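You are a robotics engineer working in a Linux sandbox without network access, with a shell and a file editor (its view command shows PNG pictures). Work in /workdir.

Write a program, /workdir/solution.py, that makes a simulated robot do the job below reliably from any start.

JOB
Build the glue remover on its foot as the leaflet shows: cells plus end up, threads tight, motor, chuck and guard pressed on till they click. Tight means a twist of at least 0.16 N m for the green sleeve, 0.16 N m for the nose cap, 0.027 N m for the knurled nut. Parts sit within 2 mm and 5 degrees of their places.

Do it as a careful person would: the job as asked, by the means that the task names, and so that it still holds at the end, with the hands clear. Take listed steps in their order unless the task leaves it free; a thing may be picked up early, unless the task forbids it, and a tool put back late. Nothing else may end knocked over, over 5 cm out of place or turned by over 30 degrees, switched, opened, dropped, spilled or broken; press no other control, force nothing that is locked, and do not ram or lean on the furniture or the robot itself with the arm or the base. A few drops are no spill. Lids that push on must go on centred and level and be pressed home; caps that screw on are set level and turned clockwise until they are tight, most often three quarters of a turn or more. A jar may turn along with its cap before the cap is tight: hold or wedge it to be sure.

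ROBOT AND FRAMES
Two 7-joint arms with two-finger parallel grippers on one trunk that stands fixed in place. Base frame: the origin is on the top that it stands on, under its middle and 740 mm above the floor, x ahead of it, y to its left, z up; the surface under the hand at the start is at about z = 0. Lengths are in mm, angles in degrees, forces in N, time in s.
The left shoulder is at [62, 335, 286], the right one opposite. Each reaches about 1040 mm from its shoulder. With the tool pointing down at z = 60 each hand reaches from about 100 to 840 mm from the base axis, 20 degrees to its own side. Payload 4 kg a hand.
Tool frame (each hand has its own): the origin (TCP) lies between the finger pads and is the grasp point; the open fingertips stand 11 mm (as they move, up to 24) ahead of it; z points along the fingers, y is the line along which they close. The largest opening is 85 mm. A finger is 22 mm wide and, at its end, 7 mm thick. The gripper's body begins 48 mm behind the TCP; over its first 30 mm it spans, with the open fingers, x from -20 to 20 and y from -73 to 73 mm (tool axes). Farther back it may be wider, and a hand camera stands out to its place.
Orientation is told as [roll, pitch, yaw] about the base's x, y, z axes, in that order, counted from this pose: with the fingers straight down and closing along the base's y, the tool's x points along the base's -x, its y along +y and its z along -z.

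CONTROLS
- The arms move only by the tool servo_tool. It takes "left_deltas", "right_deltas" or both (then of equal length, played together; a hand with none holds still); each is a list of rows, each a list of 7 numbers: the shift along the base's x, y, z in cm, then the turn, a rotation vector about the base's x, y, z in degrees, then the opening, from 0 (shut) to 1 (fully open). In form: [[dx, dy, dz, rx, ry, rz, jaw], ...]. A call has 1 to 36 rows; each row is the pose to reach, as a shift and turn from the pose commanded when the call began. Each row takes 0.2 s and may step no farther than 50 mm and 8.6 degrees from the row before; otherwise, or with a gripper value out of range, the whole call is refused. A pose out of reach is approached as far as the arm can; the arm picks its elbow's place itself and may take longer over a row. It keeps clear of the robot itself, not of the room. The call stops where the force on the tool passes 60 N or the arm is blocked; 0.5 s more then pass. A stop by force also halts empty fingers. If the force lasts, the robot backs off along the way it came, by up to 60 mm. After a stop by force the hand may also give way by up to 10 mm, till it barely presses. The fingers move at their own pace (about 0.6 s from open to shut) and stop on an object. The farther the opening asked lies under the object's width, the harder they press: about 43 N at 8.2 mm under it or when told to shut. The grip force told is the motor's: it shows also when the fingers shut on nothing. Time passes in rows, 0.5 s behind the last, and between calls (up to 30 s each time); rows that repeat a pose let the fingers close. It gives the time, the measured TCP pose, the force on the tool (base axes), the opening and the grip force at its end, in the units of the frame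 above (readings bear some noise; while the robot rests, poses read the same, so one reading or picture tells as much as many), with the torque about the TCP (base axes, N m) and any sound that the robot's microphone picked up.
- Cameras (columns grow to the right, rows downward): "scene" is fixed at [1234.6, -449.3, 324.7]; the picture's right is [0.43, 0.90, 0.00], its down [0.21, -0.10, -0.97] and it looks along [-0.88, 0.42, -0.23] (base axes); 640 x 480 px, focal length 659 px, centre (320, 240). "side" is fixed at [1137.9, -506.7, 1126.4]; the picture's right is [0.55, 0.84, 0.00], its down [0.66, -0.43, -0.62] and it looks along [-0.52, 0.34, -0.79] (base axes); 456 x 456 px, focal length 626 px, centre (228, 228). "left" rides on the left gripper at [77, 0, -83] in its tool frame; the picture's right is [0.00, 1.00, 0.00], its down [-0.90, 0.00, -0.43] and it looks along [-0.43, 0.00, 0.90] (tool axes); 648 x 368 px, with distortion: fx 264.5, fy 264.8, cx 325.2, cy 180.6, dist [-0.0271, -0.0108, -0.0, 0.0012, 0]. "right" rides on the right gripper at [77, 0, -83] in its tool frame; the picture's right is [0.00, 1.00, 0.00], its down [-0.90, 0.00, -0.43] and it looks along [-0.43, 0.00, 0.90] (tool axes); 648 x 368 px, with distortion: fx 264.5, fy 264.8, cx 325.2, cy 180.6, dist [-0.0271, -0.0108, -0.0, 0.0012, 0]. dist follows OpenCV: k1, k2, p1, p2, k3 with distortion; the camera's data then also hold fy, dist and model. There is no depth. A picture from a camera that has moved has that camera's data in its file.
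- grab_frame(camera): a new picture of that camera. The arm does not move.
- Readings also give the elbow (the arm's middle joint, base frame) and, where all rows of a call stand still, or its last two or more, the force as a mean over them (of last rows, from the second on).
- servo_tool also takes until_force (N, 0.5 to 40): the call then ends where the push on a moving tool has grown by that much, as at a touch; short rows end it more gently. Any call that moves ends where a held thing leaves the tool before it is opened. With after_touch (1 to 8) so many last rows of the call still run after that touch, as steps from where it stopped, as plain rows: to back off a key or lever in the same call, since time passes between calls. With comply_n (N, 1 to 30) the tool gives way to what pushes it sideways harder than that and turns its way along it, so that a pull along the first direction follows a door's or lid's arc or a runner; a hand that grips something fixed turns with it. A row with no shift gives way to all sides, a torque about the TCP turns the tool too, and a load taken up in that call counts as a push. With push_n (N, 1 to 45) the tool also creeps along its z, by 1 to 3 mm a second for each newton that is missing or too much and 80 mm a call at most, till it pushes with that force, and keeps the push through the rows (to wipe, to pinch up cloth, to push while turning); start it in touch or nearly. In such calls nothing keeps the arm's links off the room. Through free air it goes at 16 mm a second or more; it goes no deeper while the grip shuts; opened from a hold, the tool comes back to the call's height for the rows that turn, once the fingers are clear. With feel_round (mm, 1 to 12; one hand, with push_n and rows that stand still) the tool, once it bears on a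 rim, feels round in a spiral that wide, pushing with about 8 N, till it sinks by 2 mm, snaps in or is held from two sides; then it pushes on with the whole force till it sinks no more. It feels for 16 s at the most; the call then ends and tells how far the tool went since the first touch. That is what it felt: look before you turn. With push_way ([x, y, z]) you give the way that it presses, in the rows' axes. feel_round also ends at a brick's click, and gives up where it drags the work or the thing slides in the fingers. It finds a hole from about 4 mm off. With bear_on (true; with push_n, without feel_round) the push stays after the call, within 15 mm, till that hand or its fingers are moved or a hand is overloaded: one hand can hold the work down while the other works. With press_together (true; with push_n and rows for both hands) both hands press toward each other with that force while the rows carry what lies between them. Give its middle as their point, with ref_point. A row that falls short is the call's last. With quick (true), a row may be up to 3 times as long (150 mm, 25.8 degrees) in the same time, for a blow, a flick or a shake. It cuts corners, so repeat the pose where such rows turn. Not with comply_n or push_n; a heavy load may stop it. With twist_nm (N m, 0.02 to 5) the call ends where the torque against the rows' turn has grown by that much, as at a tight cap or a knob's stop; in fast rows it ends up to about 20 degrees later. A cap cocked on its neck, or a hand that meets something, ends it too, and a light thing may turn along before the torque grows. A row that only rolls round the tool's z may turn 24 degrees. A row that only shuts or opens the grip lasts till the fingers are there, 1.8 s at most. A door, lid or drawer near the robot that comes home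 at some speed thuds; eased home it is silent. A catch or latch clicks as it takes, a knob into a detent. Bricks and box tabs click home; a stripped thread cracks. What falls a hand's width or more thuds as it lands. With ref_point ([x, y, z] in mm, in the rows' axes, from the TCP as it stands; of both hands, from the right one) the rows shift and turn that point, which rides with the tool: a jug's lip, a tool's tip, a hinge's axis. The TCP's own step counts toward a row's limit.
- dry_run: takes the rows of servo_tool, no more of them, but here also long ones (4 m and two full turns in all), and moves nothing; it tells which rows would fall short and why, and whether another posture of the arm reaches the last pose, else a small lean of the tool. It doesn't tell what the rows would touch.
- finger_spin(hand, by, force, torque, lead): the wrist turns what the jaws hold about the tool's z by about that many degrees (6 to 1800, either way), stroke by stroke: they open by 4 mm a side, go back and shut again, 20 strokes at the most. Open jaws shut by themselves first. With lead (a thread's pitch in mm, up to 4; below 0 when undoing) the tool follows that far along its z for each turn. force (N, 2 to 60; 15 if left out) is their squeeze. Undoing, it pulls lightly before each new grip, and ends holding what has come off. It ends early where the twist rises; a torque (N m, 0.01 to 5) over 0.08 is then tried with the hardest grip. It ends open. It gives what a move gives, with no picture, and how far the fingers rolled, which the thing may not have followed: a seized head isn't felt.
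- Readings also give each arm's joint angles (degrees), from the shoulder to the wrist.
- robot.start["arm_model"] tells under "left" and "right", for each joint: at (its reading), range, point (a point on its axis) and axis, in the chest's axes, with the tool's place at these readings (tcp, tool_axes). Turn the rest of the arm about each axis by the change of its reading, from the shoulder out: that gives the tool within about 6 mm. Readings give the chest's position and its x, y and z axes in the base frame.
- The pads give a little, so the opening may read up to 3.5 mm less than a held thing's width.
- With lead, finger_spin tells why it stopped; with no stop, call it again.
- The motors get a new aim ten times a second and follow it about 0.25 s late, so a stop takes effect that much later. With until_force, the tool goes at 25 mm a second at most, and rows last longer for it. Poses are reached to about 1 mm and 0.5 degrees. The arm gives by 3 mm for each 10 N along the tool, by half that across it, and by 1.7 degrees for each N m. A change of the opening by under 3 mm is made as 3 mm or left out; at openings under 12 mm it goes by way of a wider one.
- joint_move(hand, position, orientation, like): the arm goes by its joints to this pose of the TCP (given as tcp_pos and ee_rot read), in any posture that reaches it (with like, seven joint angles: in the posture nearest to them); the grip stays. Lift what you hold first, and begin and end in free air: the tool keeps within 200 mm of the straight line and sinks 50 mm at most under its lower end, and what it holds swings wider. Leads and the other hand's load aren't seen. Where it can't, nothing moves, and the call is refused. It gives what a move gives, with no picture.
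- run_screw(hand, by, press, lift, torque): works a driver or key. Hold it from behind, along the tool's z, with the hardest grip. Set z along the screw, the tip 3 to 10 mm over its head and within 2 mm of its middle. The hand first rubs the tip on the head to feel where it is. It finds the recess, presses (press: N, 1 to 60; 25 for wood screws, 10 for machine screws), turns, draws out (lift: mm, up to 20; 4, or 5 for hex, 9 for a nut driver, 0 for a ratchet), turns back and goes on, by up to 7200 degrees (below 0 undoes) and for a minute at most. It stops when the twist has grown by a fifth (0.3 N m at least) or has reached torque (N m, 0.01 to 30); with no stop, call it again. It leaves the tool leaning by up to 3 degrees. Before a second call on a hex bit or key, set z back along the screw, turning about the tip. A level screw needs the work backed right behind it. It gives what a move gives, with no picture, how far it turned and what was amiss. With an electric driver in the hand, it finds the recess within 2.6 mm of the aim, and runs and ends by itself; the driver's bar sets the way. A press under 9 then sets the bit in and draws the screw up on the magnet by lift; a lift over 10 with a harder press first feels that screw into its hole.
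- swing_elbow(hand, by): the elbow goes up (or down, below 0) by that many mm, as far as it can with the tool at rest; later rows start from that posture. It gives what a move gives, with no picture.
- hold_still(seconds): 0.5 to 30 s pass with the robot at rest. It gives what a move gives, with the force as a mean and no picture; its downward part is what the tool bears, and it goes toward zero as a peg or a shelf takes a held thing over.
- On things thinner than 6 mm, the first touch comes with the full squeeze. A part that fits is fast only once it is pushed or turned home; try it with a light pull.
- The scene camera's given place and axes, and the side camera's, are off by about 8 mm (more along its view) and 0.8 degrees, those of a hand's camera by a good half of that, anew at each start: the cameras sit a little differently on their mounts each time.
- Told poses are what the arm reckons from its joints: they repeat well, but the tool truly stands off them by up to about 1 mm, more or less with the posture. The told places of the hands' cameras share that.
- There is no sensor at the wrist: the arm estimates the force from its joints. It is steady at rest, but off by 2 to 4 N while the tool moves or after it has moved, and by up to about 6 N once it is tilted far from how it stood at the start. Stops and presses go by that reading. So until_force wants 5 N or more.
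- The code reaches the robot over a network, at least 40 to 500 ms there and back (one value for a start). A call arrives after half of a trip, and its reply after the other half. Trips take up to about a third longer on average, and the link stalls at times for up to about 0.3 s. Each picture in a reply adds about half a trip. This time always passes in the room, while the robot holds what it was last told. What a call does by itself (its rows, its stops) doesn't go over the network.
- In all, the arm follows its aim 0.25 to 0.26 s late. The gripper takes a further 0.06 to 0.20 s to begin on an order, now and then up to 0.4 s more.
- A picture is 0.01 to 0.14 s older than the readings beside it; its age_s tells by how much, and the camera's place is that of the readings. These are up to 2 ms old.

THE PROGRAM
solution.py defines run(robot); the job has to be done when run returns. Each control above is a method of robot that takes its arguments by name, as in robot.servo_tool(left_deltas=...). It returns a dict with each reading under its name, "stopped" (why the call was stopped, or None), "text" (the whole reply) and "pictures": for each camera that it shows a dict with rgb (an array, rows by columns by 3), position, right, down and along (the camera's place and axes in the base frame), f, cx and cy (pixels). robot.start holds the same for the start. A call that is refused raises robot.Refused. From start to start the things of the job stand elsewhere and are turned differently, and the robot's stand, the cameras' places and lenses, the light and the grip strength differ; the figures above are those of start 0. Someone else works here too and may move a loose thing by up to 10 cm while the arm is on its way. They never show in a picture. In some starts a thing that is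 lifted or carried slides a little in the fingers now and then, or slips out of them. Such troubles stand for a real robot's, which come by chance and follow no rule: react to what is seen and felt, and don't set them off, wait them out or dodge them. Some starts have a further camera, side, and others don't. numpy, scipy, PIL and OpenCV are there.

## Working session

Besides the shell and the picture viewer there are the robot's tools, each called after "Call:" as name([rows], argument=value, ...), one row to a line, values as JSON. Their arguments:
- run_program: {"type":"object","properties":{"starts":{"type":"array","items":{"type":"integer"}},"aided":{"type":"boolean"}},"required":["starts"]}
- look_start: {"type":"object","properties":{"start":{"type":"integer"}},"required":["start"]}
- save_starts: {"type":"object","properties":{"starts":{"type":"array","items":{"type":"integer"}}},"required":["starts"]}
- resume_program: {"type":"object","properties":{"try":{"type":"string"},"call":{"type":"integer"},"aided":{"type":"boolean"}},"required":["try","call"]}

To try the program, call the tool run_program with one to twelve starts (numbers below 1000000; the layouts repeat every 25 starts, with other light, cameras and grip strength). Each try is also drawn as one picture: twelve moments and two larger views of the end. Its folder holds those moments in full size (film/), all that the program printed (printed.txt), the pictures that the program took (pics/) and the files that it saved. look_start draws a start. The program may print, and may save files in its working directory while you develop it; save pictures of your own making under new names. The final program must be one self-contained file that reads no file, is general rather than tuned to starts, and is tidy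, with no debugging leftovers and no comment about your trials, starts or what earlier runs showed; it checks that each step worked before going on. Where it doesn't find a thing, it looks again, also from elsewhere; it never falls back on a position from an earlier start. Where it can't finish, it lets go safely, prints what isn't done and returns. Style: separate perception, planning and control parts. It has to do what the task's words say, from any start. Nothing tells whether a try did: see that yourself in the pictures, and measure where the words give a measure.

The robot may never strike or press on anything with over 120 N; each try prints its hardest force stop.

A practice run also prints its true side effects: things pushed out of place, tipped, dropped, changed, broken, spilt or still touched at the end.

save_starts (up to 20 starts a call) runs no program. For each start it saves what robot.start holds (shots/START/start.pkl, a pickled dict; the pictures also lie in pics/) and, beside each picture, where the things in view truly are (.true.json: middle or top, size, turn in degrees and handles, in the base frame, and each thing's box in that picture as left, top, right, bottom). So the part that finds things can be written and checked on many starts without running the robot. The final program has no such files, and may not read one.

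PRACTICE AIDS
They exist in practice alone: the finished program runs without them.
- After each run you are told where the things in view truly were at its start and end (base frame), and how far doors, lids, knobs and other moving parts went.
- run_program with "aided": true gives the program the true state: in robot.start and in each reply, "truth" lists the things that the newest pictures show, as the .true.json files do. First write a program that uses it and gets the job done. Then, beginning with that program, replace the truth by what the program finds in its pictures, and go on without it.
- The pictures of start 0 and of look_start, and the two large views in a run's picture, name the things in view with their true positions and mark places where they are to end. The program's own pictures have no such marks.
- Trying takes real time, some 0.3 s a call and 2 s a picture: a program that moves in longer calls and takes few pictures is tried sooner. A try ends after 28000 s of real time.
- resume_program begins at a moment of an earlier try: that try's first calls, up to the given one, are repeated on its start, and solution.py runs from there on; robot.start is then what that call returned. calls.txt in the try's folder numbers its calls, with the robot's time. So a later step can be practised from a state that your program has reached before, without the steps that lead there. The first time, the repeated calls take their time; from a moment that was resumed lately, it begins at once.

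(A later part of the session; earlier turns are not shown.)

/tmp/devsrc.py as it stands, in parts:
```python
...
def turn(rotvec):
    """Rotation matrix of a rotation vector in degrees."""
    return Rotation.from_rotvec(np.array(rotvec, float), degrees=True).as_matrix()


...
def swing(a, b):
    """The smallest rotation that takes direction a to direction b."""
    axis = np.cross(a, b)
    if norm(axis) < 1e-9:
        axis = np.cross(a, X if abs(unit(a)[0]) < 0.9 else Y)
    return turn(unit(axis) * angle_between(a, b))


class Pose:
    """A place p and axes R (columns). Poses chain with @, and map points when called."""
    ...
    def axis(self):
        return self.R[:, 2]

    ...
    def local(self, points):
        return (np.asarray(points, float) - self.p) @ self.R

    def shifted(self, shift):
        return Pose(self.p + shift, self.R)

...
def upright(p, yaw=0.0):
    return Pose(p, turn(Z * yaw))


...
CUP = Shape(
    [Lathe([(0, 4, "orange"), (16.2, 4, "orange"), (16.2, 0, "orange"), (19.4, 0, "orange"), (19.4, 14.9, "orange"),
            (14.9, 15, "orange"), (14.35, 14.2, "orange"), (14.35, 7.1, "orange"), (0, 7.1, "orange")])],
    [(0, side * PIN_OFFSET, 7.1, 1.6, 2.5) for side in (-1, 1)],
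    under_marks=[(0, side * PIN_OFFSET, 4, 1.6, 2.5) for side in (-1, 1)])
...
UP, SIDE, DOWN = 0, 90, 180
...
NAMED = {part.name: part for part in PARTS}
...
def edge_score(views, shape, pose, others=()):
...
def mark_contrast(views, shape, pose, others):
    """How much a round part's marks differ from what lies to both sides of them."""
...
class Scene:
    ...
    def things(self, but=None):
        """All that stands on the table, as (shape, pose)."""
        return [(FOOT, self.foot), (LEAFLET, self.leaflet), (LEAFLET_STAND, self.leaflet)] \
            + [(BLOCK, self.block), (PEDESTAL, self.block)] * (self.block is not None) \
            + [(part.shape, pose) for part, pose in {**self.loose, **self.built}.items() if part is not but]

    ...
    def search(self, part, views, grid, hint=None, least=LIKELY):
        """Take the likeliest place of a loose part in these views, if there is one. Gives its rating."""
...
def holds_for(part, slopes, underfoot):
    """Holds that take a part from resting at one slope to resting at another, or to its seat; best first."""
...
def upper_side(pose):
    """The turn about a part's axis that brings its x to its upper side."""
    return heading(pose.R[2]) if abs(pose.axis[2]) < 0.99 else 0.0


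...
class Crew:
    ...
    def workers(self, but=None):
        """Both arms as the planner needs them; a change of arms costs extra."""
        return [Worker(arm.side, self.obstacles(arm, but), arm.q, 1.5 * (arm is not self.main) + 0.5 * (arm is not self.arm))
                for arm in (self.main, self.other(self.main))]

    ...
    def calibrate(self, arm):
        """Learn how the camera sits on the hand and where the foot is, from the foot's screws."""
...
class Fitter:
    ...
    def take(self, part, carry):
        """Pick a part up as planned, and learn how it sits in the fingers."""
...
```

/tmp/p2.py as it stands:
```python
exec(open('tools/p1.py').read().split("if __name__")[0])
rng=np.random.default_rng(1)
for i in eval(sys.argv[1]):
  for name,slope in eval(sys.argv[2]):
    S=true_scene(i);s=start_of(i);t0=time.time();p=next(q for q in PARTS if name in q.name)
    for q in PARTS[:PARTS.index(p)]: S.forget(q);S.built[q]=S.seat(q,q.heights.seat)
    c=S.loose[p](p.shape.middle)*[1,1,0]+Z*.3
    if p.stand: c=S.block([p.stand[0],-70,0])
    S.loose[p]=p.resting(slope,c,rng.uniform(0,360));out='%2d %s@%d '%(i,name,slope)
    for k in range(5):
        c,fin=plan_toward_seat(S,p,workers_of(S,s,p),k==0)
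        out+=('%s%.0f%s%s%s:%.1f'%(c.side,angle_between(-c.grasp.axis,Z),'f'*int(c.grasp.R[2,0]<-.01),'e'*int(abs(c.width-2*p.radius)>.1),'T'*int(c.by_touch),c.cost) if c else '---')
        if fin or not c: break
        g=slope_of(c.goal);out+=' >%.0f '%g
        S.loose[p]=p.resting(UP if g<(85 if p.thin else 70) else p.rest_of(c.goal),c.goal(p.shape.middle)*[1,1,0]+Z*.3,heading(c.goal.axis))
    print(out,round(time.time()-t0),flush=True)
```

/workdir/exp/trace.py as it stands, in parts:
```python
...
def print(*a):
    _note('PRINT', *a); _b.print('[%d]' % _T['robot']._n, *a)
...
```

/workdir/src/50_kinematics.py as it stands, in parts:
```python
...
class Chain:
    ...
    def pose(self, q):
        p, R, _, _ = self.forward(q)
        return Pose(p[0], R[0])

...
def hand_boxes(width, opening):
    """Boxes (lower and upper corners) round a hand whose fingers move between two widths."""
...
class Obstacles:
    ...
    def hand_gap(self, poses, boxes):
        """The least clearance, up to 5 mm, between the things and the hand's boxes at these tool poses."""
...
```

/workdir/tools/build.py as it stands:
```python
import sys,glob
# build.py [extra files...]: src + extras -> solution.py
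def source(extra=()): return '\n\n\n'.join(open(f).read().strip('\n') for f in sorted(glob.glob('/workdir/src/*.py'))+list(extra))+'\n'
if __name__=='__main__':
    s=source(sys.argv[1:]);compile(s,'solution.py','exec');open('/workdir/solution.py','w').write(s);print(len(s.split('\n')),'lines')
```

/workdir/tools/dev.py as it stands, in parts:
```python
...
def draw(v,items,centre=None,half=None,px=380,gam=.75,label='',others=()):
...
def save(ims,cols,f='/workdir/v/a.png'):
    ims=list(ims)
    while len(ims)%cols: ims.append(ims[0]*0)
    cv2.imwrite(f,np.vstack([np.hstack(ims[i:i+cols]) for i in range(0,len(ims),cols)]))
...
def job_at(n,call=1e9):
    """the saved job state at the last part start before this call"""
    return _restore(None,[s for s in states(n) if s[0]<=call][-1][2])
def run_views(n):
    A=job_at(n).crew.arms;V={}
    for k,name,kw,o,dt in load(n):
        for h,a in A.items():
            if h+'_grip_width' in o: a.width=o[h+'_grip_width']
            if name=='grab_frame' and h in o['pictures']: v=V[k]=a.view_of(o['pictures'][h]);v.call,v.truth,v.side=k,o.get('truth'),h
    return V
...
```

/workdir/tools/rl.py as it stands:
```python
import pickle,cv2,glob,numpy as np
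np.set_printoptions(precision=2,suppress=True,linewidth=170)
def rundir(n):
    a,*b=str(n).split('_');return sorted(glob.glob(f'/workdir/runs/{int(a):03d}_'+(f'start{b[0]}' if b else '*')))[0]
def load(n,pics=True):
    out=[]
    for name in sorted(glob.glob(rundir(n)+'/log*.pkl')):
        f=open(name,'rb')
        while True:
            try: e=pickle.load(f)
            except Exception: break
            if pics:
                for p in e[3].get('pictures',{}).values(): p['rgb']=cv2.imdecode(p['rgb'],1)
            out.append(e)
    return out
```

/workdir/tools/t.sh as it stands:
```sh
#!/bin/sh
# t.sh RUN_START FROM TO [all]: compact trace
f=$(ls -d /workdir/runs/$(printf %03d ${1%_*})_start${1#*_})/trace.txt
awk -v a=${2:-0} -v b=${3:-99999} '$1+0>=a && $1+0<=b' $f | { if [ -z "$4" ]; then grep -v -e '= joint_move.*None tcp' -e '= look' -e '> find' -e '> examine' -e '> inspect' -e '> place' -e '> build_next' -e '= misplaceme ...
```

View /workdir/v/a.png

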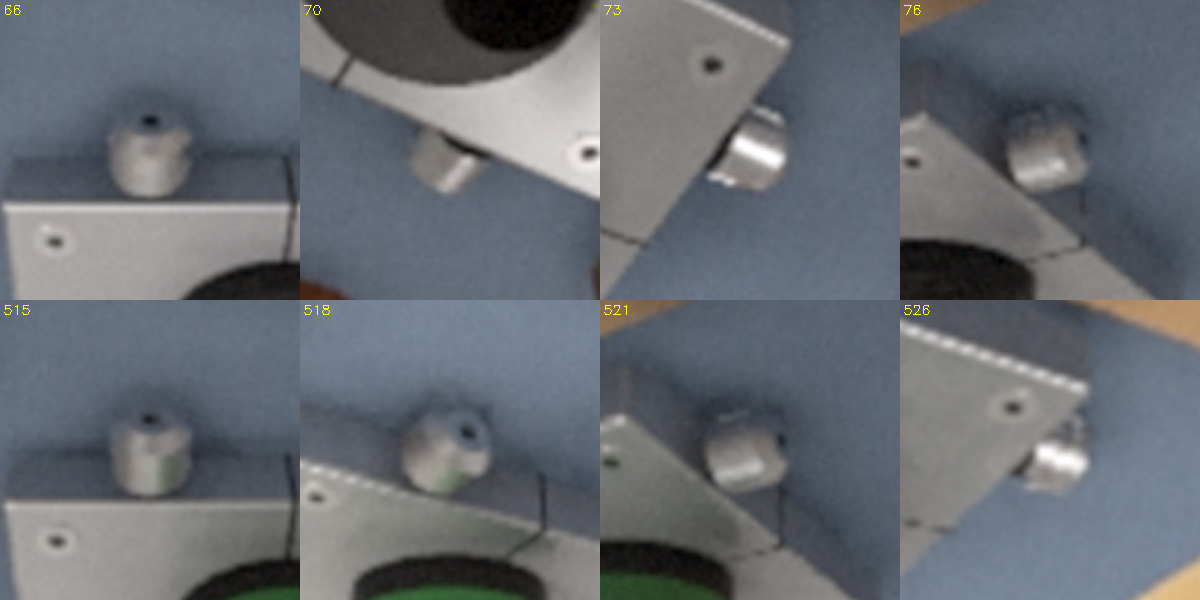

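```bash
cd /workdir && cat src/50_kinematics.py | sed -n 95,207p; cat > /tmp/a.py <<'EOF'
exec(open('/workdir/tools/dev.py').read())
for call in (76,740):
    job=job_at('53_115',call);S=job.scene;part=NAMED['knurled nut'];st=S.loose[part];print(call,st,st.axis,S.foot, S.foot.local(st.p))
    W=job.crew.workers(part);things=W[0].obstacles
    for h in holds_for(part,(SIDE,SIDE),(0,0))[:60]:
        tool=st@upright((0,0,0),upper_side(st))@h.pose
        if h.width>13: print(round(h.cost,2),h.pose,h.pose.axis.round(2),[round(things.hand_gap([tool.shifted(Z*l) for l in (0,8,20,45)],hand_boxes(h.width,h.width+2*g)),1) for g in (7,4,2)])
EOF
python3 /tmp/a.py | awk 'NR<40 || /^740/ || (NR>62 && NR<100)'
```

```text
        q = np.vstack([np.c_[zyz_angles(shoulder, a), elbow, zyz_angles(wrist, b)] for a in (1, -1) for b in (1, -1)])
        index, q = np.tile(index, 4), q * self.sense
        keep = (self.slack(q) > -3) & (np.abs(q[:, 0]) < 135) & (np.abs(q[:, 2]) < 140)
        if not keep.any():
            return index[keep], q[keep]
        index = index[keep]
        q, reached = self.solve(p[index], R[index], q[keep], 3)
        keep = reached & (self.slack(q) > 2)
        return index[keep], q[keep]

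    def awkwardness(self, q):
        """A cost for postures: joints near their ends, a low elbow, a wrist bent the other way."""
        room = np.minimum(q - self.low, self.high - q)
        elbow = self.forward(q)[2][:, 3]
        return (np.maximum(0, 1 - room / [30, 20, 30, 18, 35, 20, 35]) ** 2).sum(1) * 2 \
            + np.maximum(0, 620 - elbow[:, 2]) / 400 + np.abs(q[:, 2]) / 200 + np.abs(q[:, 4]) / 300 \
            + 0.3 * (q[:, 5] < 0) + np.maximum(0, 35 - q[:, 3]) / 30


def hand_boxes(width, opening):
    """Boxes (lower and upper corners) round a hand whose fingers move between two widths."""
    tip, short, inner, outer = fingertip(width), fingertip(opening), width / 2, opening / 2
    half = [[[-11, inner, short - 38], [11, outer + 7.5, tip]],
            [[-7.5, inner + 6, short - 38], [7.5, outer + 14, tip - 7]],
            [[-20, inner - 4, short - 58], [20, outer + 34, tip - 35]],
            [[-23, 0, -98], [23, max(outer + 35, 69), -44]]]
    boxes = half + [[[a[0], -b[1], a[2]], [b[0], -a[1], b[2]]] for a, b in half]
    return np.array(boxes + [[[-44, -48, -310], [44, 48, -56]], [[30, -24, -127], [106, 24, -67]],
                             [[-65, -23, -120], [-30, 23, -64]], [[30, -52, -175], [95, 52, -133]]], float)


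def box_gap(boxes, points):
    """Distance from the nearest of the points to the nearest of the boxes."""
    if not len(points):
        return np.inf
    return float(norm(np.maximum(np.maximum(boxes[:, None, 0] - points, points - boxes[:, None, 1]), 0)).min())


def box_corners(boxes):
    return np.concatenate([boxes[:, pick, [0, 1, 2]] for pick in itertools.product((0, 1), repeat=3)])


class Obstacles:
    """The table, walls, the mast, the other arm and the things, as one arm has to avoid them."""

    MAST = np.array([[0, 0, 30, 56], [-15, 0, 105, 72]] + [[-25 - 13.5 * k, 0, 140 + 63 * k, 42] for k in range(13)])

    def __init__(self, chain, walls, other_balls, points):
        self.chain, self.walls, self.points = chain, walls, np.reshape(points, (-1, 3))
        self.fixed = np.vstack([self.MAST, other_balls])
        self.tree = cKDTree(self.points) if len(self.points) else None

    def arm_gap(self, q, with_hand=True, load=None):
        """Clearance of each posture. Without the hand, its nearness to table and things is left to
        hand_gap. load is a held thing, as a ball (x, y, z, r) in the tool frame."""
        chain, links = self.chain, len(self.chain.LINK_BALLS)
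        centres, radii = chain.balls(q), chain.radii
        if load is not None:
            p, R, _, _ = chain.forward(q)
            centres, radii = np.concatenate([centres, (p + R @ load[:3])[:, None]], 1), np.r_[radii, load[3]]
        gaps = (norm(centres[:, :, None] - self.fixed[:, :3]) - self.fixed[:, 3]).min(2) - radii
        for normal, offset in self.walls:
            gaps = np.minimum(gaps, offset - centres @ normal - radii)
        own = np.concatenate([np.broadcast_to(chain.base[:, :3], (len(centres), 4, 3)), centres[:, :3]], 1)
        own_gaps = (norm(centres[:, :, None] - own[:, None]) - np.r_[chain.base[:, 3], radii[:3]]).min(2) - radii
        gaps[:, links - 1:] = np.minimum(gaps, own_gaps)[:, links - 1:]
        count = len(radii) if with_hand else links + 2
        near = centres[:, :count, 2]
        if self.tree is not None:
            near = np.minimum(near, self.tree.query(centres[:, :count], distance_upper_bound=140)[0])
        gaps[:, :count] = np.minimum(gaps[:, :count], near - radii[:count])
        return gaps.min(1)

    def hand_gap(self, poses, boxes):
        """The least clearance, up to 5 mm, between the things and the hand's boxes at these tool poses."""
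        gap, corners = 5.0, box_corners(boxes)
        for pose in poses:
            if pose(corners)[:, 2].min() < MAT_TOP - 0.1:
                return 0.0
            local = pose.local(self.points[self.points[:, 2] > pose(corners)[:, 2].min() - 5])
            gap = min(gap, box_gap(boxes, local[((local > corners.min(0) - 5) & (local < corners.max(0) + 5)).all(1)]))
            if gap == 0:
                break
        return gap

    def route(self, start, goal, load=None):
        """Postures that lead from start to goal in straight, free joint moves, or None."""
        ends = self.arm_gap(np.array([start, goal]), load=load)

        def free(a, b):
            q = np.linspace(a, b, int(np.abs(b - a).max() / 2.5) + 2)
            needed = np.minimum(28.0, np.minimum(ends[0] - 3 + 0.6 * norm(q - start), ends[1] - 3 + 0.6 * norm(q - goal)))
            return bool((self.arm_gap(q, load=load) > needed).all())

        if free(start, goal):
            return [goal]
        random = np.random.default_rng(0)
        trees = [[[start]], [[goal]]]
        for spread in np.linspace(12, 70, 24):
            vias = start + random.uniform(0, 1, (60, 1)) * (goal - start) + random.normal(0, spread, (60, 7))
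            vias = vias[self.chain.slack(vias) > 3]
            vias = vias[self.arm_gap(vias, load=load) > 35] if len(vias) else vias
            for via in sorted(vias, key=lambda v: norm(v - start) + norm(v - goal))[:8]:
                joined = []
                for tree in trees:
                    paths = sorted(tree, key=lambda path: norm(path[-1] - via) + 40 * len(path))[:3]
                    path = next((path for path in paths if free(path[-1], via)), None)
                    joined.append(path)
                    if path:
                        tree.append(path + [via])
                if all(joined):
                    return joined[0][1:] + [via] + joined[1][::-1]
        return None
76 (571.8, 74.5, 7.4) [ 0.31  0.95 -0.  ] (599.8, 35.4, 0.3) [ 28.03 -39.03   7.03]
0.19 (21.5, 0.0, 5.0) [-1.  0. -0.] [0.0, 0.0, 0.0]
0.19 (21.5, -0.0, 5.0) [-1.  0. -0.] [0.0, 0.0, 0.0]
0.25 (21.5, 0.0, 7.0) [-1.  0. -0.] [0.0, 0.0, 0.0]
0.25 (21.5, -0.0, 7.0) [-1.  0. -0.] [0.0, 0.0, 0.0]
0.27 (21.5, 0.0, 2.0) [-1.  0. -0.] [0.0, 0.0, 0.0]
0.27 (21.5, -0.0, 2.0) [-1.  0. -0.] [0.0, 0.0, 0.0]
0.54 (20.2, 0.0, 9.4) [-0.98  0.   -0.21] [0.0, 0.0, 0.0]
0.54 (20.2, -0.0, 9.4) [-0.98  0.   -0.21] [0.0, 0.0, 0.0]
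0.59 (20.8, 0.0, 6.5) [-0.98  0.   -0.21] [0.0, 0.0, 0.0]
0.59 (20.8, -0.0, 6.5) [-0.98  0.   -0.21] [0.0, 0.0, 0.0]
0.6 (21.5, 0.0, 11.0) [-1.  0. -0.] [0.0, 0.0, 0.0]
0.6 (21.5, -0.0, 11.0) [-1.  0. -0.] [0.0, 0.0, 0.0]
0.63 (20.2, 0.0, 11.4) [-0.98  0.   -0.21] [0.0, 0.0, 0.0]
0.63 (20.2, -0.0, 11.4) [-0.98  0.   -0.21] [0.0, 0.0, 0.0]
0.64 (20.4, 0.0, -0.3) [-0.97  0.    0.26] [0.0, 0.0, 0.0]
0.64 (20.4, -0.0, -0.3) [-0.97  0.    0.26] [0.0, 0.0, 0.0]
0.69 (20.7, 0.0, 2.7) [-0.97  0.    0.26] [0.0, 0.0, 0.0]
0.69 (20.7, -0.0, 2.7) [-0.97  0.    0.26] [0.0, 0.0, 0.0]
0.74 (21.5, -0.0, -2.0) [-1.  0. -0.] [0.0, 0.0, 0.0]
0.74 (21.5, 0.0, -2.0) [-1.  0. -0.] [0.0, 0.0, 0.0]
0.92 (20.6, 0.0, -2.4) [-0.97  0.    0.26] [0.0, 0.0, 0.0]
0.92 (20.6, -0.0, -2.4) [-0.97  0.    0.26] [0.0, 0.0, 0.0]
0.99 (21.7, -0.0, 2.6) [-0.98  0.   -0.21] [0.0, 0.0, 0.0]
0.99 (21.7, 0.0, 2.6) [-0.98  0.   -0.21] [0.0, 0.0, 0.0]
1.0 (20.8, -0.0, 8.2) [-0.91  0.   -0.41] [0.0, 0.0, 0.0]
1.0 (20.8, 0.0, 8.2) [-0.91  0.   -0.41] [0.0, 0.0, 0.0]
1.02 (20.9, 0.0, 0.6) [-0.91  0.    0.41] [0.0, 0.0, 0.0]
1.02 (20.9, -0.0, 0.6) [-0.91  0.    0.41] [0.0, 0.0, 0.0]
1.04 (20.9, 0.0, 1.6) [-0.91  0.    0.41] [0.0, 0.0, 0.0]
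1.04 (20.9, -0.0, 1.6) [-0.91  0.    0.41] [0.0, 0.0, 0.0]
1.12 (20.1, 0.0, 15.5) [-0.98  0.   -0.21] [0.0, 0.0, 0.0]
1.12 (20.1, -0.0, 15.5) [-0.98  0.   -0.21] [0.0, 0.0, 0.0]
1.16 (20.8, -0.0, 7.1) [-0.91  0.   -0.41] [0.0, 0.0, 0.0]
1.16 (20.8, 0.0, 7.1) [-0.91  0.   -0.41] [0.0, 0.0, 0.0]
1.25 (20.7, 0.0, 11.4) [-0.91  0.   -0.41] [0.0, 0.0, 0.0]
1.25 (20.7, -0.0, 11.4) [-0.91  0.   -0.41] [0.0, 0.0, 0.0]
1.25 (20.8, 0.0, -1.6) [-0.91  0.    0.41] [0.0, 0.0, 0.0]
1.25 (20.8, -0.0, -1.6) [-0.91  0.    0.41] [0.0, 0.0, 0.0]
740 (574.3, 74.2, 7.3) [ 0.09  1.   -0.  ] (601.8, 33.7, 0.3) [ 27.6  -40.46   7.05]
0.19 (21.5, 0.0, 5.0) [-1.  0. -0.] [0.0, 0.0, 0.0]
0.19 (21.5, -0.0, 5.0) [-1.  0. -0.] [0.0, 0.0, 0.0]
0.25 (21.5, 0.0, 7.0) [-1.  0. -0.] [0.0, 0.0, 0.0]
0.25 (21.5, -0.0, 7.0) [-1.  0. -0.] [0.0, 0.0, 0.0]
0.27 (21.5, 0.0, 2.0) [-1.  0. -0.] [0.0, 0.0, 0.0]
0.27 (21.5, -0.0, 2.0) [-1.  0. -0.] [0.0, 0.0, 0.0]
0.54 (20.2, 0.0, 9.4) [-0.98  0.   -0.21] [0.0, 0.0, 0.0]
0.54 (20.2, -0.0, 9.4) [-0.98  0.   -0.21] [0.0, 0.0, 0.0]
0.59 (20.8, 0.0, 6.5) [-0.98  0.   -0.21] [0.0, 0.0, 0.0]
0.59 (20.8, -0.0, 6.5) [-0.98  0.   -0.21] [0.0, 0.0, 0.0]
0.6 (21.5, 0.0, 11.0) [-1.  0. -0.] [0.0, 0.0, 0.0]
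0.6 (21.5, -0.0, 11.0) [-1.  0. -0.] [0.0, 0.0, 0.0]
0.63 (20.2, 0.0, 11.4) [-0.98  0.   -0.21] [0.0, 0.0, 0.0]
0.63 (20.2, -0.0, 11.4) [-0.98  0.   -0.21] [0.0, 0.0, 0.0]
0.64 (20.4, 0.0, -0.3) [-0.97  0.    0.26] [0.0, 0.0, 0.0]
0.64 (20.4, -0.0, -0.3) [-0.97  0.    0.26] [0.0, 0.0, 0.0]
0.69 (20.7, 0.0, 2.7) [-0.97  0.    0.26] [0.0, 0.0, 0.0]
0.69 (20.7, -0.0, 2.7) [-0.97  0.    0.26] [0.0, 0.0, 0.0]
0.74 (21.5, -0.0, -2.0) [-1.  0. -0.] [0.0, 0.0, 0.0]
0.74 (21.5, 0.0, -2.0) [-1.  0. -0.] [0.0, 0.0, 0.0]
0.92 (20.6, 0.0, -2.4) [-0.97  0.    0.26] [0.0, 0.0, 0.0]
0.92 (20.6, -0.0, -2.4) [-0.97  0.    0.26] [0.0, 0.0, 0.0]
0.99 (21.7, -0.0, 2.6) [-0.98  0.   -0.21] [0.0, 0.0, 0.0]
0.99 (21.7, 0.0, 2.6) [-0.98  0.   -0.21] [0.0, 0.0, 0.0]
1.0 (20.8, -0.0, 8.2) [-0.91  0.   -0.41] [0.0, 0.0, 0.0]
1.0 (20.8, 0.0, 8.2) [-0.91  0.   -0.41] [0.0, 0.0, 0.0]
1.02 (20.9, 0.0, 0.6) [-0.91  0.    0.41] [0.0, 0.0, 0.0]
1.02 (20.9, -0.0, 0.6) [-0.91  0.    0.41] [0.0, 0.0, 0.0]
1.04 (20.9, 0.0, 1.6) [-0.91  0.    0.41] [0.0, 0.0, 0.0]
1.04 (20.9, -0.0, 1.6) [-0.91  0.    0.41] [0.0, 0.0, 0.0]
1.12 (20.1, 0.0, 15.5) [-0.98  0.   -0.21] [0.0, 0.0, 0.0]
1.12 (20.1, -0.0, 15.5) [-0.98  0.   -0.21] [0.0, 0.0, 0.0]
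1.16 (20.8, -0.0, 7.1) [-0.91  0.   -0.41] [0.0, 0.0, 0.0]
1.16 (20.8, 0.0, 7.1) [-0.91  0.   -0.41] [0.0, 0.0, 0.0]
1.25 (20.7, 0.0, 11.4) [-0.91  0.   -0.41] [0.0, 0.0, 0.0]
1.25 (20.7, -0.0, 11.4) [-0.91  0.   -0.41] [0.0, 0.0, 0.0]
1.25 (20.8, 0.0, -1.6) [-0.91  0.    0.41] [0.0, 0.0, 0.0]
```

```bash
cd /workdir && python3 - <<'EOF'
import re,glob,numpy as np
for f in sorted(glob.glob('runs/03[267]_*/trace.txt')+glob.glob('runs/05[03]_*/trace.txt')):
    foot=None;pend=None;nt=0;out=[]
    for l in open(f):
        if (m:=re.search(r'< calibrate.*foot \(([-\d.]+), ([-\d.]+)',l)) and foot is None: foot=np.array([float(m[1]),float(m[2])])
        if '> take(' in l: nt+=1
        if (m:=re.search(r'PRINT.*the (.*) slipped out',l)): pend=m[1]
        if pend and (m:=re.search(r'< examine -> True \(([-\d.]+), ([-\d.]+), ([-\d.]+)\)/ax\[[-\d.]+, [-\d.]+, ([-\d.]+)',l)):
            out.append('%s d%.0f z%.0f az%.1f'%(pend,np.hypot(float(m[1])-foot[0],float(m[2])-foot[1]),float(m[3]),float(m[4])));pend=None
    if out: print(f[5:-10],nt,out)
EOF
cat tools/p2.py
```

```text
032_start12 10 ['motor d240 z0 az1.0', 'motor cup d131 z0 az1.0', 'motor d119 z14 az-0.0']
032_start14 5 ['first cell d113 z9 az-0.0', 'first cell d109 z9 az-0.0']
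032_start8 12 ['motor cup d399 z0 az1.0']
037_start14 19 ['second cell d99 z9 az0.0', 'brass chuck d165 z6 az0.0', 'brass chuck d65 z6 az0.0', 'brass chuck d185 z6 az0.0', 'knurled nut d204 z0 az1.0']
037_start8 17 ['rod guard d76 z11 az0.0']
050_start101 4 ['second cell d19 z24 az1.0']
050_start102 16 ['rod guard d335 z0 az1.0', 'round board d252 z0 az1.0']
050_start104 18 ['second cell d242 z9 az-0.0', 'motor d130 z14 az0.0']
050_start107 19 ['contact bridge d133 z0 az1.0', 'round board d164 z0 az1.0', 'green sleeve d275 z23 az-0.0']
050_start108 16 ['rod guard d164 z11 az0.0']
050_start109 24 ['brass chuck d59 z11 az0.0', 'rod guard d95 z0 az1.0', 'contact bridge d102 z16 az-0.9', 'round board d445 z0 az1.0', 'motor cup d79 z15 az-1.0', 'nose cap d258 z0 az1.0']
053_start118 13 ['brass chuck d341 z6 az-0.0']
053_start122 11 ['second cell d151 z9 az0.0']
import sys
_a=sys.argv[1];__name__='x';exec(open('tools/p1.py').read())
rng=np.random.default_rng(1);rod=NAMED['steel rod']
for i in eval(_a):
    S=true_scene(i);s=start_of(i)
    for p in PARTS[:9]: S.forget(p);S.built[p]=S.seat(p,p.heights.seat)
    for k in range(3):
        t0=time.time()
        while True:
            c=(S.block([85,0,0])*(u:=rng.uniform())+S.foot.p*(1-u))+np.r_[rng.normal(size=2)*50,0]
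            P=rod.resting(SIDE,c*[1,1,0]+Z*MAT_TOP,rng.uniform(0,360))
            if min(norm(po(sh.bounds)[:,None,:2]-P(rod.shape.points)[::9,:2]).min() for sh,po in S.things(rod))>4 and S.ground(c)[2]<1: break
        S.loose[rod]=P;out='%2d %s y%.0f '%(i,S.foot.inv()@P,heading(P.axis))
        for k in range(3):
            W=workers_of(S,s,rod);c,fin=plan_toward_seat(S,rod,W,.6,False)
            out+=('%s%.0f%s%s:%.1f'%(c.side,angle_between(-c.grasp.axis,Z),'f'*int(c.grasp.R[2,0]<-.01),'t'*int(c.by_touch),c.cost) if c else '---')
            if fin or not c: break
            S.loose[rod]=c.goal if S.ground(c.goal(Z*50))[2]<1 else rod.reversed(c.goal);out+=' at %s > '%(S.block.inv()@c.goal)
        print(out,round(time.time()-t0),flush=True)
```

```bash
cd /workdir && python3 - <<'EOF'
exec(open('/workdir/tools/dev.py').read())
V=run_views('53_119');ims=[]
def held(p,ax,y):
    R=swing(-Z,np.array(ax))@turn(Z*y)@turn(X*180)
    return Pose(p,R)
for k,hs in ((231,[(-15.6,)]),(237,[(-15.6,),(6.3,)])):
    v=V[k]
    for (y,) in hs:
        h=held([1.5,.15,24.7],[-.005,-.001,-1],y);P=v.tool@h
        print(k,y,h.yaw,edge_score([v],CUP,P),mark_contrast([v],CUP,P,()))
        ims.append(draw(v,[(CUP,P)],None,30,400,label='%d %s'%(k,y)))
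    ims.append(draw(v,[],P(CUP.middle),30,400,label=str(k)))
for k in (347,):
    ims.append(draw(V[k],[],np.array([500,-35,60.]),45,400,label=str(k)))
save(ims,3)
for k in (231,237):
    v=V[k];print([(y,round(edge_score([v],CUP,P),3),round(mark_contrast([v],CUP,P,()),2)) for y in range(-45,16,3) for P in [v.tool@held([1.5,.15,24.7],[-.005,-.001,-1],y)]])
EOF
tools/t.sh 53_119 350 400 | cut -c1-200 | head -40
```

```text
231 -15.6 -15.600300603718619 0.6735012437395994 0.9248092
237 -15.6 -15.600300603718619 0.6091860557251922 0.41923657
237 6.3 6.299935202770933 0.5988890176608415 1.1826177
[(-45, np.float64(0.68), np.float64(0.0)), (-42, np.float64(0.678), np.float32(0.03)), (-39, np.float64(0.666), np.float32(0.09)), (-36, np.float64(0.678), np.float32(0.05)), (-33, np.float64(0.669), np.float32(0.09)), (-30, np.float64(0.67), np.float32(0.08)), (-27, np.float64(0.647), np.float64(0.0)), (-24, np.float64(0.645), np.float32(0.22)), (-21, np.float64(0.663), np.float32(0.72)), (-18, np.float64(0.692), np.float32(0.91)), (-15, np.float64(0.672), np.float32(0.88)), (-12, np.float64(0.645), np.float64(0.64)), (-9, np.float64(0.608), np.float64(0.0)), (-6, np.float64(0.611), np.float64(0.0)), (-3, np.float64(0.612), np.float64(0.0)), (0, np.float64(0.62), np.float64(0.0)), (3, np.float64(0.612), np.float64(0.3)), (6, np.float64(0.623), np.float64(0.41)), (9, np.float64(0.616), np.float64(0.38)), (12, np.float64(0.636), np.float64(0.32)), (15, np.float64(0.641), np.float64(0.21))]
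[(-45, np.float64(0.645), np.float32(0.04)), (-42, np.float64(0.643), np.float32(0.1)), (-39, np.float64(0.64), np.float32(0.12)), (-36, np.float64(0.643), np.float32(0.12)), (-33, np.float64(0.625), np.float32(0.06)), (-30, np.float64(0.636), np.float32(0.13)), (-27, np.float64(0.631), np.float32(0.29)), (-24, np.float64(0.643), np.float32(0.43)), (-21, np.float64(0.624), np.float32(0.37)), (-18, np.float64(0.611), np.float32(0.15)), (-15, np.float64(0.613), np.float32(0.48)), (-12, np.float64(0.647), np.float64(0.81)), (-9, np.float64(0.615), np.float64(0.81)), (-6, np.float64(0.594), np.float64(0.43)), (-3, np.float64(0.572), np.float64(0.06)), (0, np.float64(0.596), np.float32(0.92)), (3, np.float64(0.59), np.float32(1.28)), (6, np.float64(0.6), np.float32(1.21)), (9, np.float64(0.594), np.float32(0.73)), (12, np.float64(0.606), np.float64(0.07)), (15, np.float64(0.601), np.float64(0.0))]
 351 811 = measure(motor cup,[2],[58.6,61.1]) -> (0.53,(498.0,-36.0,60.6)/ax[-0.031,0.134,0.991]/y-1.5) 
 351 811 < inspect -> True (-2.1,-1.2,60.3)/ax[-0.031,0.134,0.991]/y-1.5 
 351 811 < sits -> False 
 351 811 > square_up()
 351 811 = plan_stand([2],58.95,[2],40) -> (1,[33.69,39.11,-0.01,83.65,0.02,57.23,-33.69]) 
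 353 820 = play([3],85.00) tcp(499.9,-34.5,133.0) F[-0.2,1.2,0.8] w84.8 
 355 823 = play([11],uf=9) tcp(500.3,-34.8,78.1) F[-2.5,0.1,0.6] w84.8 
 356 824 = play([2],uf=8) tcp(500.1,-34.8,73.5) F[-1.4,0.8,0.4] w84.8 
 357 826 = play([3],64) tcp(500.1,-34.8,73.4) F[-1.4,0.8,0.4] w64.0 
 358 827 = play([3],52) tcp(500.1,-34.8,73.5) F[-1.3,0.8,0.4] w52.0 
 359 828 = play([3],0) tcp(500.1,-34.8,73.5) F[-1.4,0.6,0.8] w39.5 
 360 830 = play([7],push_n=7.80) tcp(500.6,-34.4,73.5) F[-2.5,0.2,7.9] w39.5 
 361 832 = play([3],53.40) tcp(500.6,-34.5,73.5) F[-1.1,0.9,-1.4] w53.3 
 362 834 = play([5]) tcp(499.8,-34.9,99.3) F[-1.1,2.6,-1.0] w53.3 
 362 834 = plan_stand([2],58.95,[2],40) -> (1,[33.68,39.12,-0.01,83.63,0.02,57.24,56.32]) 
 363 835 = play([3]) tcp(499.9,-34.7,133.9) F[-0.4,1.3,-0.9] w53.3 
 365 842 = play([3],85.00) tcp(500.0,-34.7,132.6) F[-0.4,-0.1,0.5] w85.3 
 367 845 = play([11],uf=9) tcp(500.8,-34.0,78.4) F[-0.2,0.9,1.8] w85.3 
 368 846 = play([2]) tcp(500.8,-34.0,78.4) F[-0.3,0.9,1.8] w85.3 
 369 847 = play([2]) tcp(500.0,-35.4,78.0) F[-1.6,1.9,0.7] w85.3 
 370 848 = play([2]) tcp(499.7,-33.7,77.9) F[-0.1,1.2,0.3] w85.3 
 371 849 = play([2],uf=8) tcp(500.3,-34.4,73.2) F[-1.5,0.8,0.2] w85.3 
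 372 850 = play([3],64) tcp(500.2,-34.4,73.1) F[-1.6,0.8,0.3] w64.5 
 373 852 = play([3],52) tcp(500.2,-34.4,73.1) F[-1.6,0.7,0.3] w52.5 
 374 858 = play([3],0) tcp(500.1,-34.2,73.7) F[-2.6,1.3,0.1] w42.1 
 375 860 = play([7],push_n=7.10) tcp(500.8,-34.4,73.7) F[-3.6,-0.1,6.3] w42.1 
 376 861 = play([3],53.40) tcp(500.8,-34.7,73.7) F[-0.4,1.3,0.1] w53.6 
 377 863 = play([5]) tcp(500.8,-34.3,100.7) F[-0.5,1.6,-0.4] w53.6 
 377 863 > sits(motor cup,58.60,1.60)
 378 864 = play([3]) tcp(500.6,-34.5,136.0) F[0.0,0.9,0.3] w53.6 
 379 866 = play([3],85.00) tcp(500.6,-34.5,135.7) F[0.3,0.4,0.5] w85.3 
 383 872 = measure(motor cup,[2],[58.6,61.1]) -> (0.69,(500.0,-34.4,59.3)/ax[-0.002,-0.003,1.0]/y-1.9) 
 383 872 < inspect -> True (-0.1,0.4,59.0)/ax[-0.002,-0.003,1.0]/y-2.0 [1.7s]
 383 872 < sits -> True [1.7s]
 383 872 < verify -> True [3.8s]
 383 872 ===== motor
 388 882 = search(motor,[2],(377.8,54.8,14.2)/ax[-1.0,0.0,0.0]/y-90.0,0.33) -> 0.58 (378.5,59.9,14.1)/ax[-1.0,-0.002,0.0]/y-179.8 
 388 882 = identify(motor,[2],(378.5,59.9,14.1)/ax[-1.0,-0.002,0.0]/y-179.8) -> (0.58,(378.5,59.9,14.1)/ax[-1.0,-0.002,0.0]/y-179.8,0.25) 
 388 882 < examine -> True (378.5,59.9,14.1)/ax[-1.0,-0.002,0.0]/y-179.8 [5.2s]
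 388 882 = plan_toward_seat(motor,[2],0.60,True) True 
```

View /workdir/v/a.png

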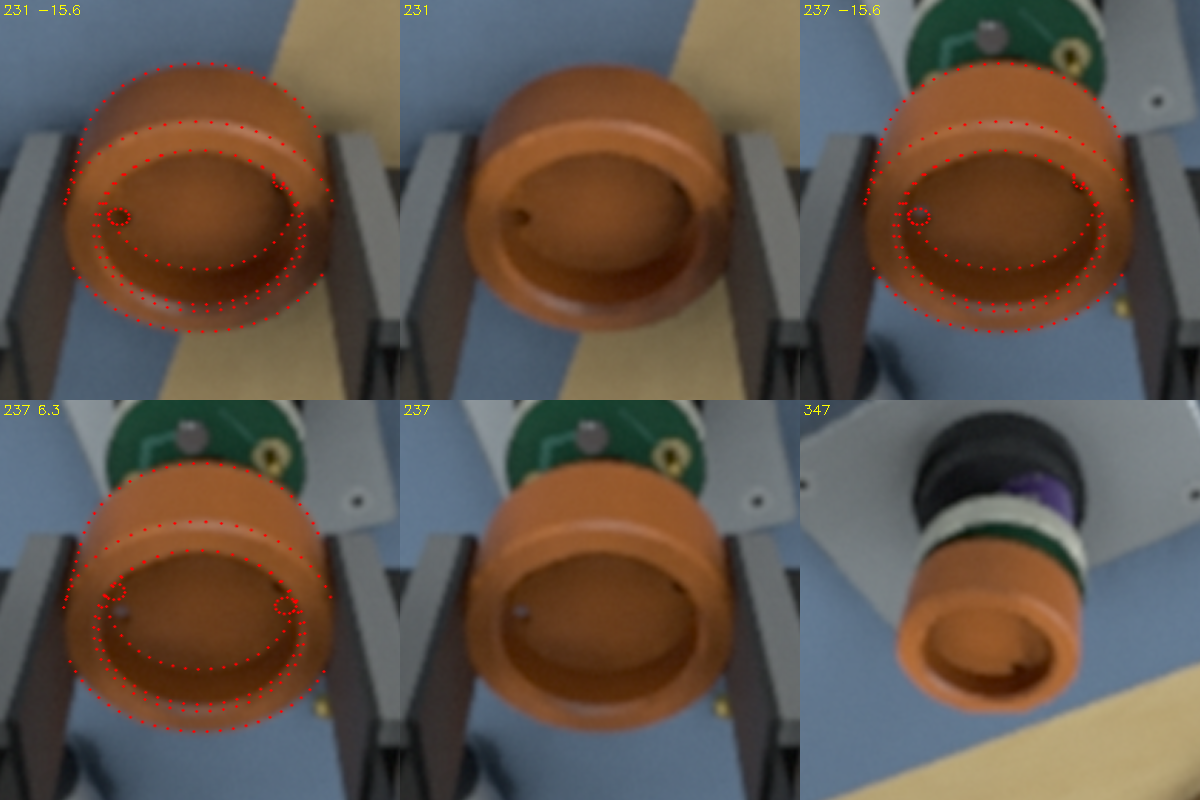

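```bash
cd /workdir && python3 - <<'EOF'
import re,glob,numpy as np
n=0
for f in sorted(glob.glob('runs/04[2-9]_*/trace.txt')+glob.glob('runs/05*_*/trace.txt')):
    L=open(f).read().split('\n')
    for i,l in enumerate(L):
        if (m:=re.search(r'fit_held\((.*?), (\(.*?y[-\d.]+)\) -> (\(.*?y[-\d.]+)',l)):
            n+=m[1] in('contact bridge','round board','motor cup')
            if m[2]!=m[3]:
                nxt=[x.split('->')[-1].strip()[:6] if '_feel_in' in x or '< sits' in x else 'SETBACK' for x in L[i:i+60] if '< _feel_in' in x or '< sits' in x or 'PRINT' in x][:3]
                print(f[5:-10],l.split()[0],m[1],m[2].replace(', ',','),m[3].replace(', ',','),nxt)
print(n)
EOF
```

```text
050_start100 433 brass chuck (4.6,0.0,22.0)/ax[-1.0,0.0,0.0]/y88.6 (5.3,-0.1,22.3)/ax[-0.999,0.0,0.033]/y5.4 ['True']
050_start102 289 motor cup (-0.3,0.3,25.0)/ax[0.003,0.0,-1.0]/y164.9 (-0.2,0.3,25.0)/ax[0.003,0.0,-1.0]/y172.0 ['True', 'True']
050_start102 382 green sleeve (-27.9,0.2,26.3)/ax[0.911,0.009,-0.413]/y0.7 (-29.0,0.2,24.0)/ax[0.938,0.005,-0.348]/y0.8 ['True', 'True  ', 'True  ']
050_start106 182 round board (-0.6,-0.9,20.9)/ax[0.008,0.002,-1.0]/y149.7 (-0.6,-0.9,20.9)/ax[0.008,0.002,-1.0]/y150.3 ['True', 'True']
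050_start106 213 motor cup (1.0,-0.8,24.8)/ax[-0.005,-0.001,-1.0]/y75.1 (1.2,-1.0,24.7)/ax[-0.005,-0.001,-1.0]/y79.3 ['True', 'True']
050_start107 197 round board (7.7,-0.0,19.3)/ax[0.709,0.001,0.705]/y-100.8 (5.8,0.0,20.0)/ax[0.716,0.0,0.699]/y-100.8 []
050_start107 331 motor cup (-4.2,0.1,26.6)/ax[0.31,0.001,-0.951]/y-133.3 (-4.9,-0.0,26.3)/ax[0.31,0.001,-0.951]/y-133.5 ['True', 'True  ']
050_start107 514 nose cap (-9.5,-0.0,23.5)/ax[0.31,-0.0,-0.951]/y-148.6 (-10.8,-0.1,20.4)/ax[0.301,0.001,-0.954]/y-148.6 ['True', 'True  ']
050_start108 231 motor (-28.0,-0.1,31.3)/ax[0.916,0.005,-0.401]/y-0.2 (-27.2,-0.0,21.0)/ax[0.953,0.006,-0.303]/y-0.3 ['False', 'True', 'False']
050_start108 244 motor (-27.2,-0.0,21.0)/ax[0.953,0.006,-0.303]/y-0.3 (-30.2,0.4,27.0)/ax[0.944,0.005,-0.33]/y-0.2 ['True', 'False', 'SETBACK']
050_start110 416 motor cup (-0.5,0.4,24.6)/ax[0.005,0.001,-1.0]/y-149.5 (-0.4,0.4,24.6)/ax[0.005,0.001,-1.0]/y-134.7 ['True  ']
053_start116 146 round board (6.5,-0.2,19.7)/ax[0.708,0.0,0.706]/y79.2 (6.2,-0.5,20.0)/ax[0.708,0.0,0.706]/y57.9 []
053_start116 450 brass chuck (-11.8,-0.3,20.7)/ax[1.0,-0.001,-0.003]/y-12.4 (-12.1,-0.4,19.1)/ax[1.0,-0.001,-0.01]/y-3.7 ['True', 'True  ']
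053_start118 213 motor cup (-0.1,-0.5,24.8)/ax[0.004,0.001,-1.0]/y15.5 (-0.0,-0.6,24.8)/ax[0.004,0.001,-1.0]/y20.5 ['True', 'True  ']
053_start119 237 motor cup (1.4,0.2,24.7)/ax[-0.005,-0.001,-1.0]/y-15.6 (1.6,0.1,24.7)/ax[-0.005,-0.001,-1.0]/y6.3 ['True', 'False ', 'SETBACK']
053_start120 240 motor cup (0.3,-0.3,24.8)/ax[-0.002,-0.001,-1.0]/y163.9 (0.3,-0.4,24.8)/ax[-0.002,-0.001,-1.0]/y167.1 ['True', 'True  ']
053_start122 469 nose cap (0.9,0.1,23.0)/ax[0.011,-0.001,-1.0]/y89.9 (-1.9,0.5,20.4)/ax[0.112,-0.002,-0.994]/y89.9 ['True', 'False ', 'SETBACK']
118
```

```bash
cd /workdir && for a in "50_102 289" "50_106 213" "50_110 416" "53_118 213" "53_120 240"; do set -- $a; echo "== $a"; tools/t.sh $1 $2 $(($2+26)) | grep -v "play(\[2\])\|fit_held" | cut -c1-150 | sed '/< sits/q' | grep "push_n\|TOUCH\|uf=6\|inspect ->\|_feel_in ->"; done; python3 - <<'EOF'
exec(open('/workdir/tools/dev.py').read())
ims=[]
for r,k in (('50_102',289),('50_106',213),('50_110',416),('53_118',213),('53_120',240)):
    V=run_views(r);ks=sorted(V);k0=ks[ks.index(k)-1]
    for kk in (k0,k):
        v=V[kk];ims.append(draw(v,[],v.tool(Z*16),26,240,label='%s %d'%(r,kk)))
save(ims[0::2]+ims[1::2],5)
EOF
```

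```text
== 50_102 289
 292 672 = play([14],uf=6) -> TOUCH14 tcp(499.7,-34.9,85.1) F[0.7,-0.7,-0.2] w38.4 
 293 674 = play([6],push_n=8.30) tcp(500.5,-34.0,84.9) F[-2.1,-0.8,8.3] w38.4 
 294 676 = play([9],push_n=7.30) tcp(500.1,-34.0,84.8) F[-2.1,-1.6,7.6] w38.4 
 295 693 = play([6],push_n=9.30,feel_round=2.50) tcp(500.7,-36.1,83.5) F[-0.5,-0.4,5.1] w38.4 
 295 693 < _feel_in -> True 
 304 709 < inspect -> True (0.4,0.3,59.2)/ax[0.002,-0.017,1.0]/y-0.3 
== 50_106 213
 218 528 = play([14],uf=6) -> TOUCH14 tcp(500.5,-36.0,83.0) F[-0.9,0.4,0.5] w38.0 
 219 530 = play([6],push_n=6.70) tcp(500.7,-36.0,83.1) F[-2.7,-0.8,7.2] w38.0 
 219 530 < _feel_in -> True 
 226 543 < inspect -> True (0.5,-0.3,59.0)/ax[-0.003,0.005,1.0]/y0.3 
== 50_110 416
 418 1002 = play([13],uf=5) -> TOUCH7 tcp(362.6,17.3,25.9) F[-0.7,0.3,1.5] w38.0 
 425 1015 < inspect -> True (1.0,0.1,57.6)/ax[-0.012,-0.003,1.0]/y0.8 [2.2s]
== 53_118 213
 215 518 = play([14],uf=6) -> TOUCH13 tcp(315.4,150.3,85.0) F[-0.7,1.0,2.0] w38.4 
 216 520 = play([6],push_n=9.20) tcp(316.1,150.0,84.3) F[-1.6,1.3,8.7] w38.4 
 216 520 < _feel_in -> True 
 225 536 < inspect -> True (-0.1,-0.1,58.9)/ax[0.005,0.008,1.0]/y0.7 [2.0s]
== 53_120 240
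 242 646 = play([13],uf=6) tcp(499.8,-35.1,82.9) F[0.3,-0.5,6.6] w38.5 
 243 648 = play([6],push_n=12.00) tcp(499.8,-35.1,82.9) F[-1.3,-0.8,13.1] w38.5 
 243 648 < _feel_in -> True 
 251 664 < inspect -> True (-0.5,-0.4,58.3)/ax[-0.005,0.002,1.0]/y-0.3 [2.0s]
```

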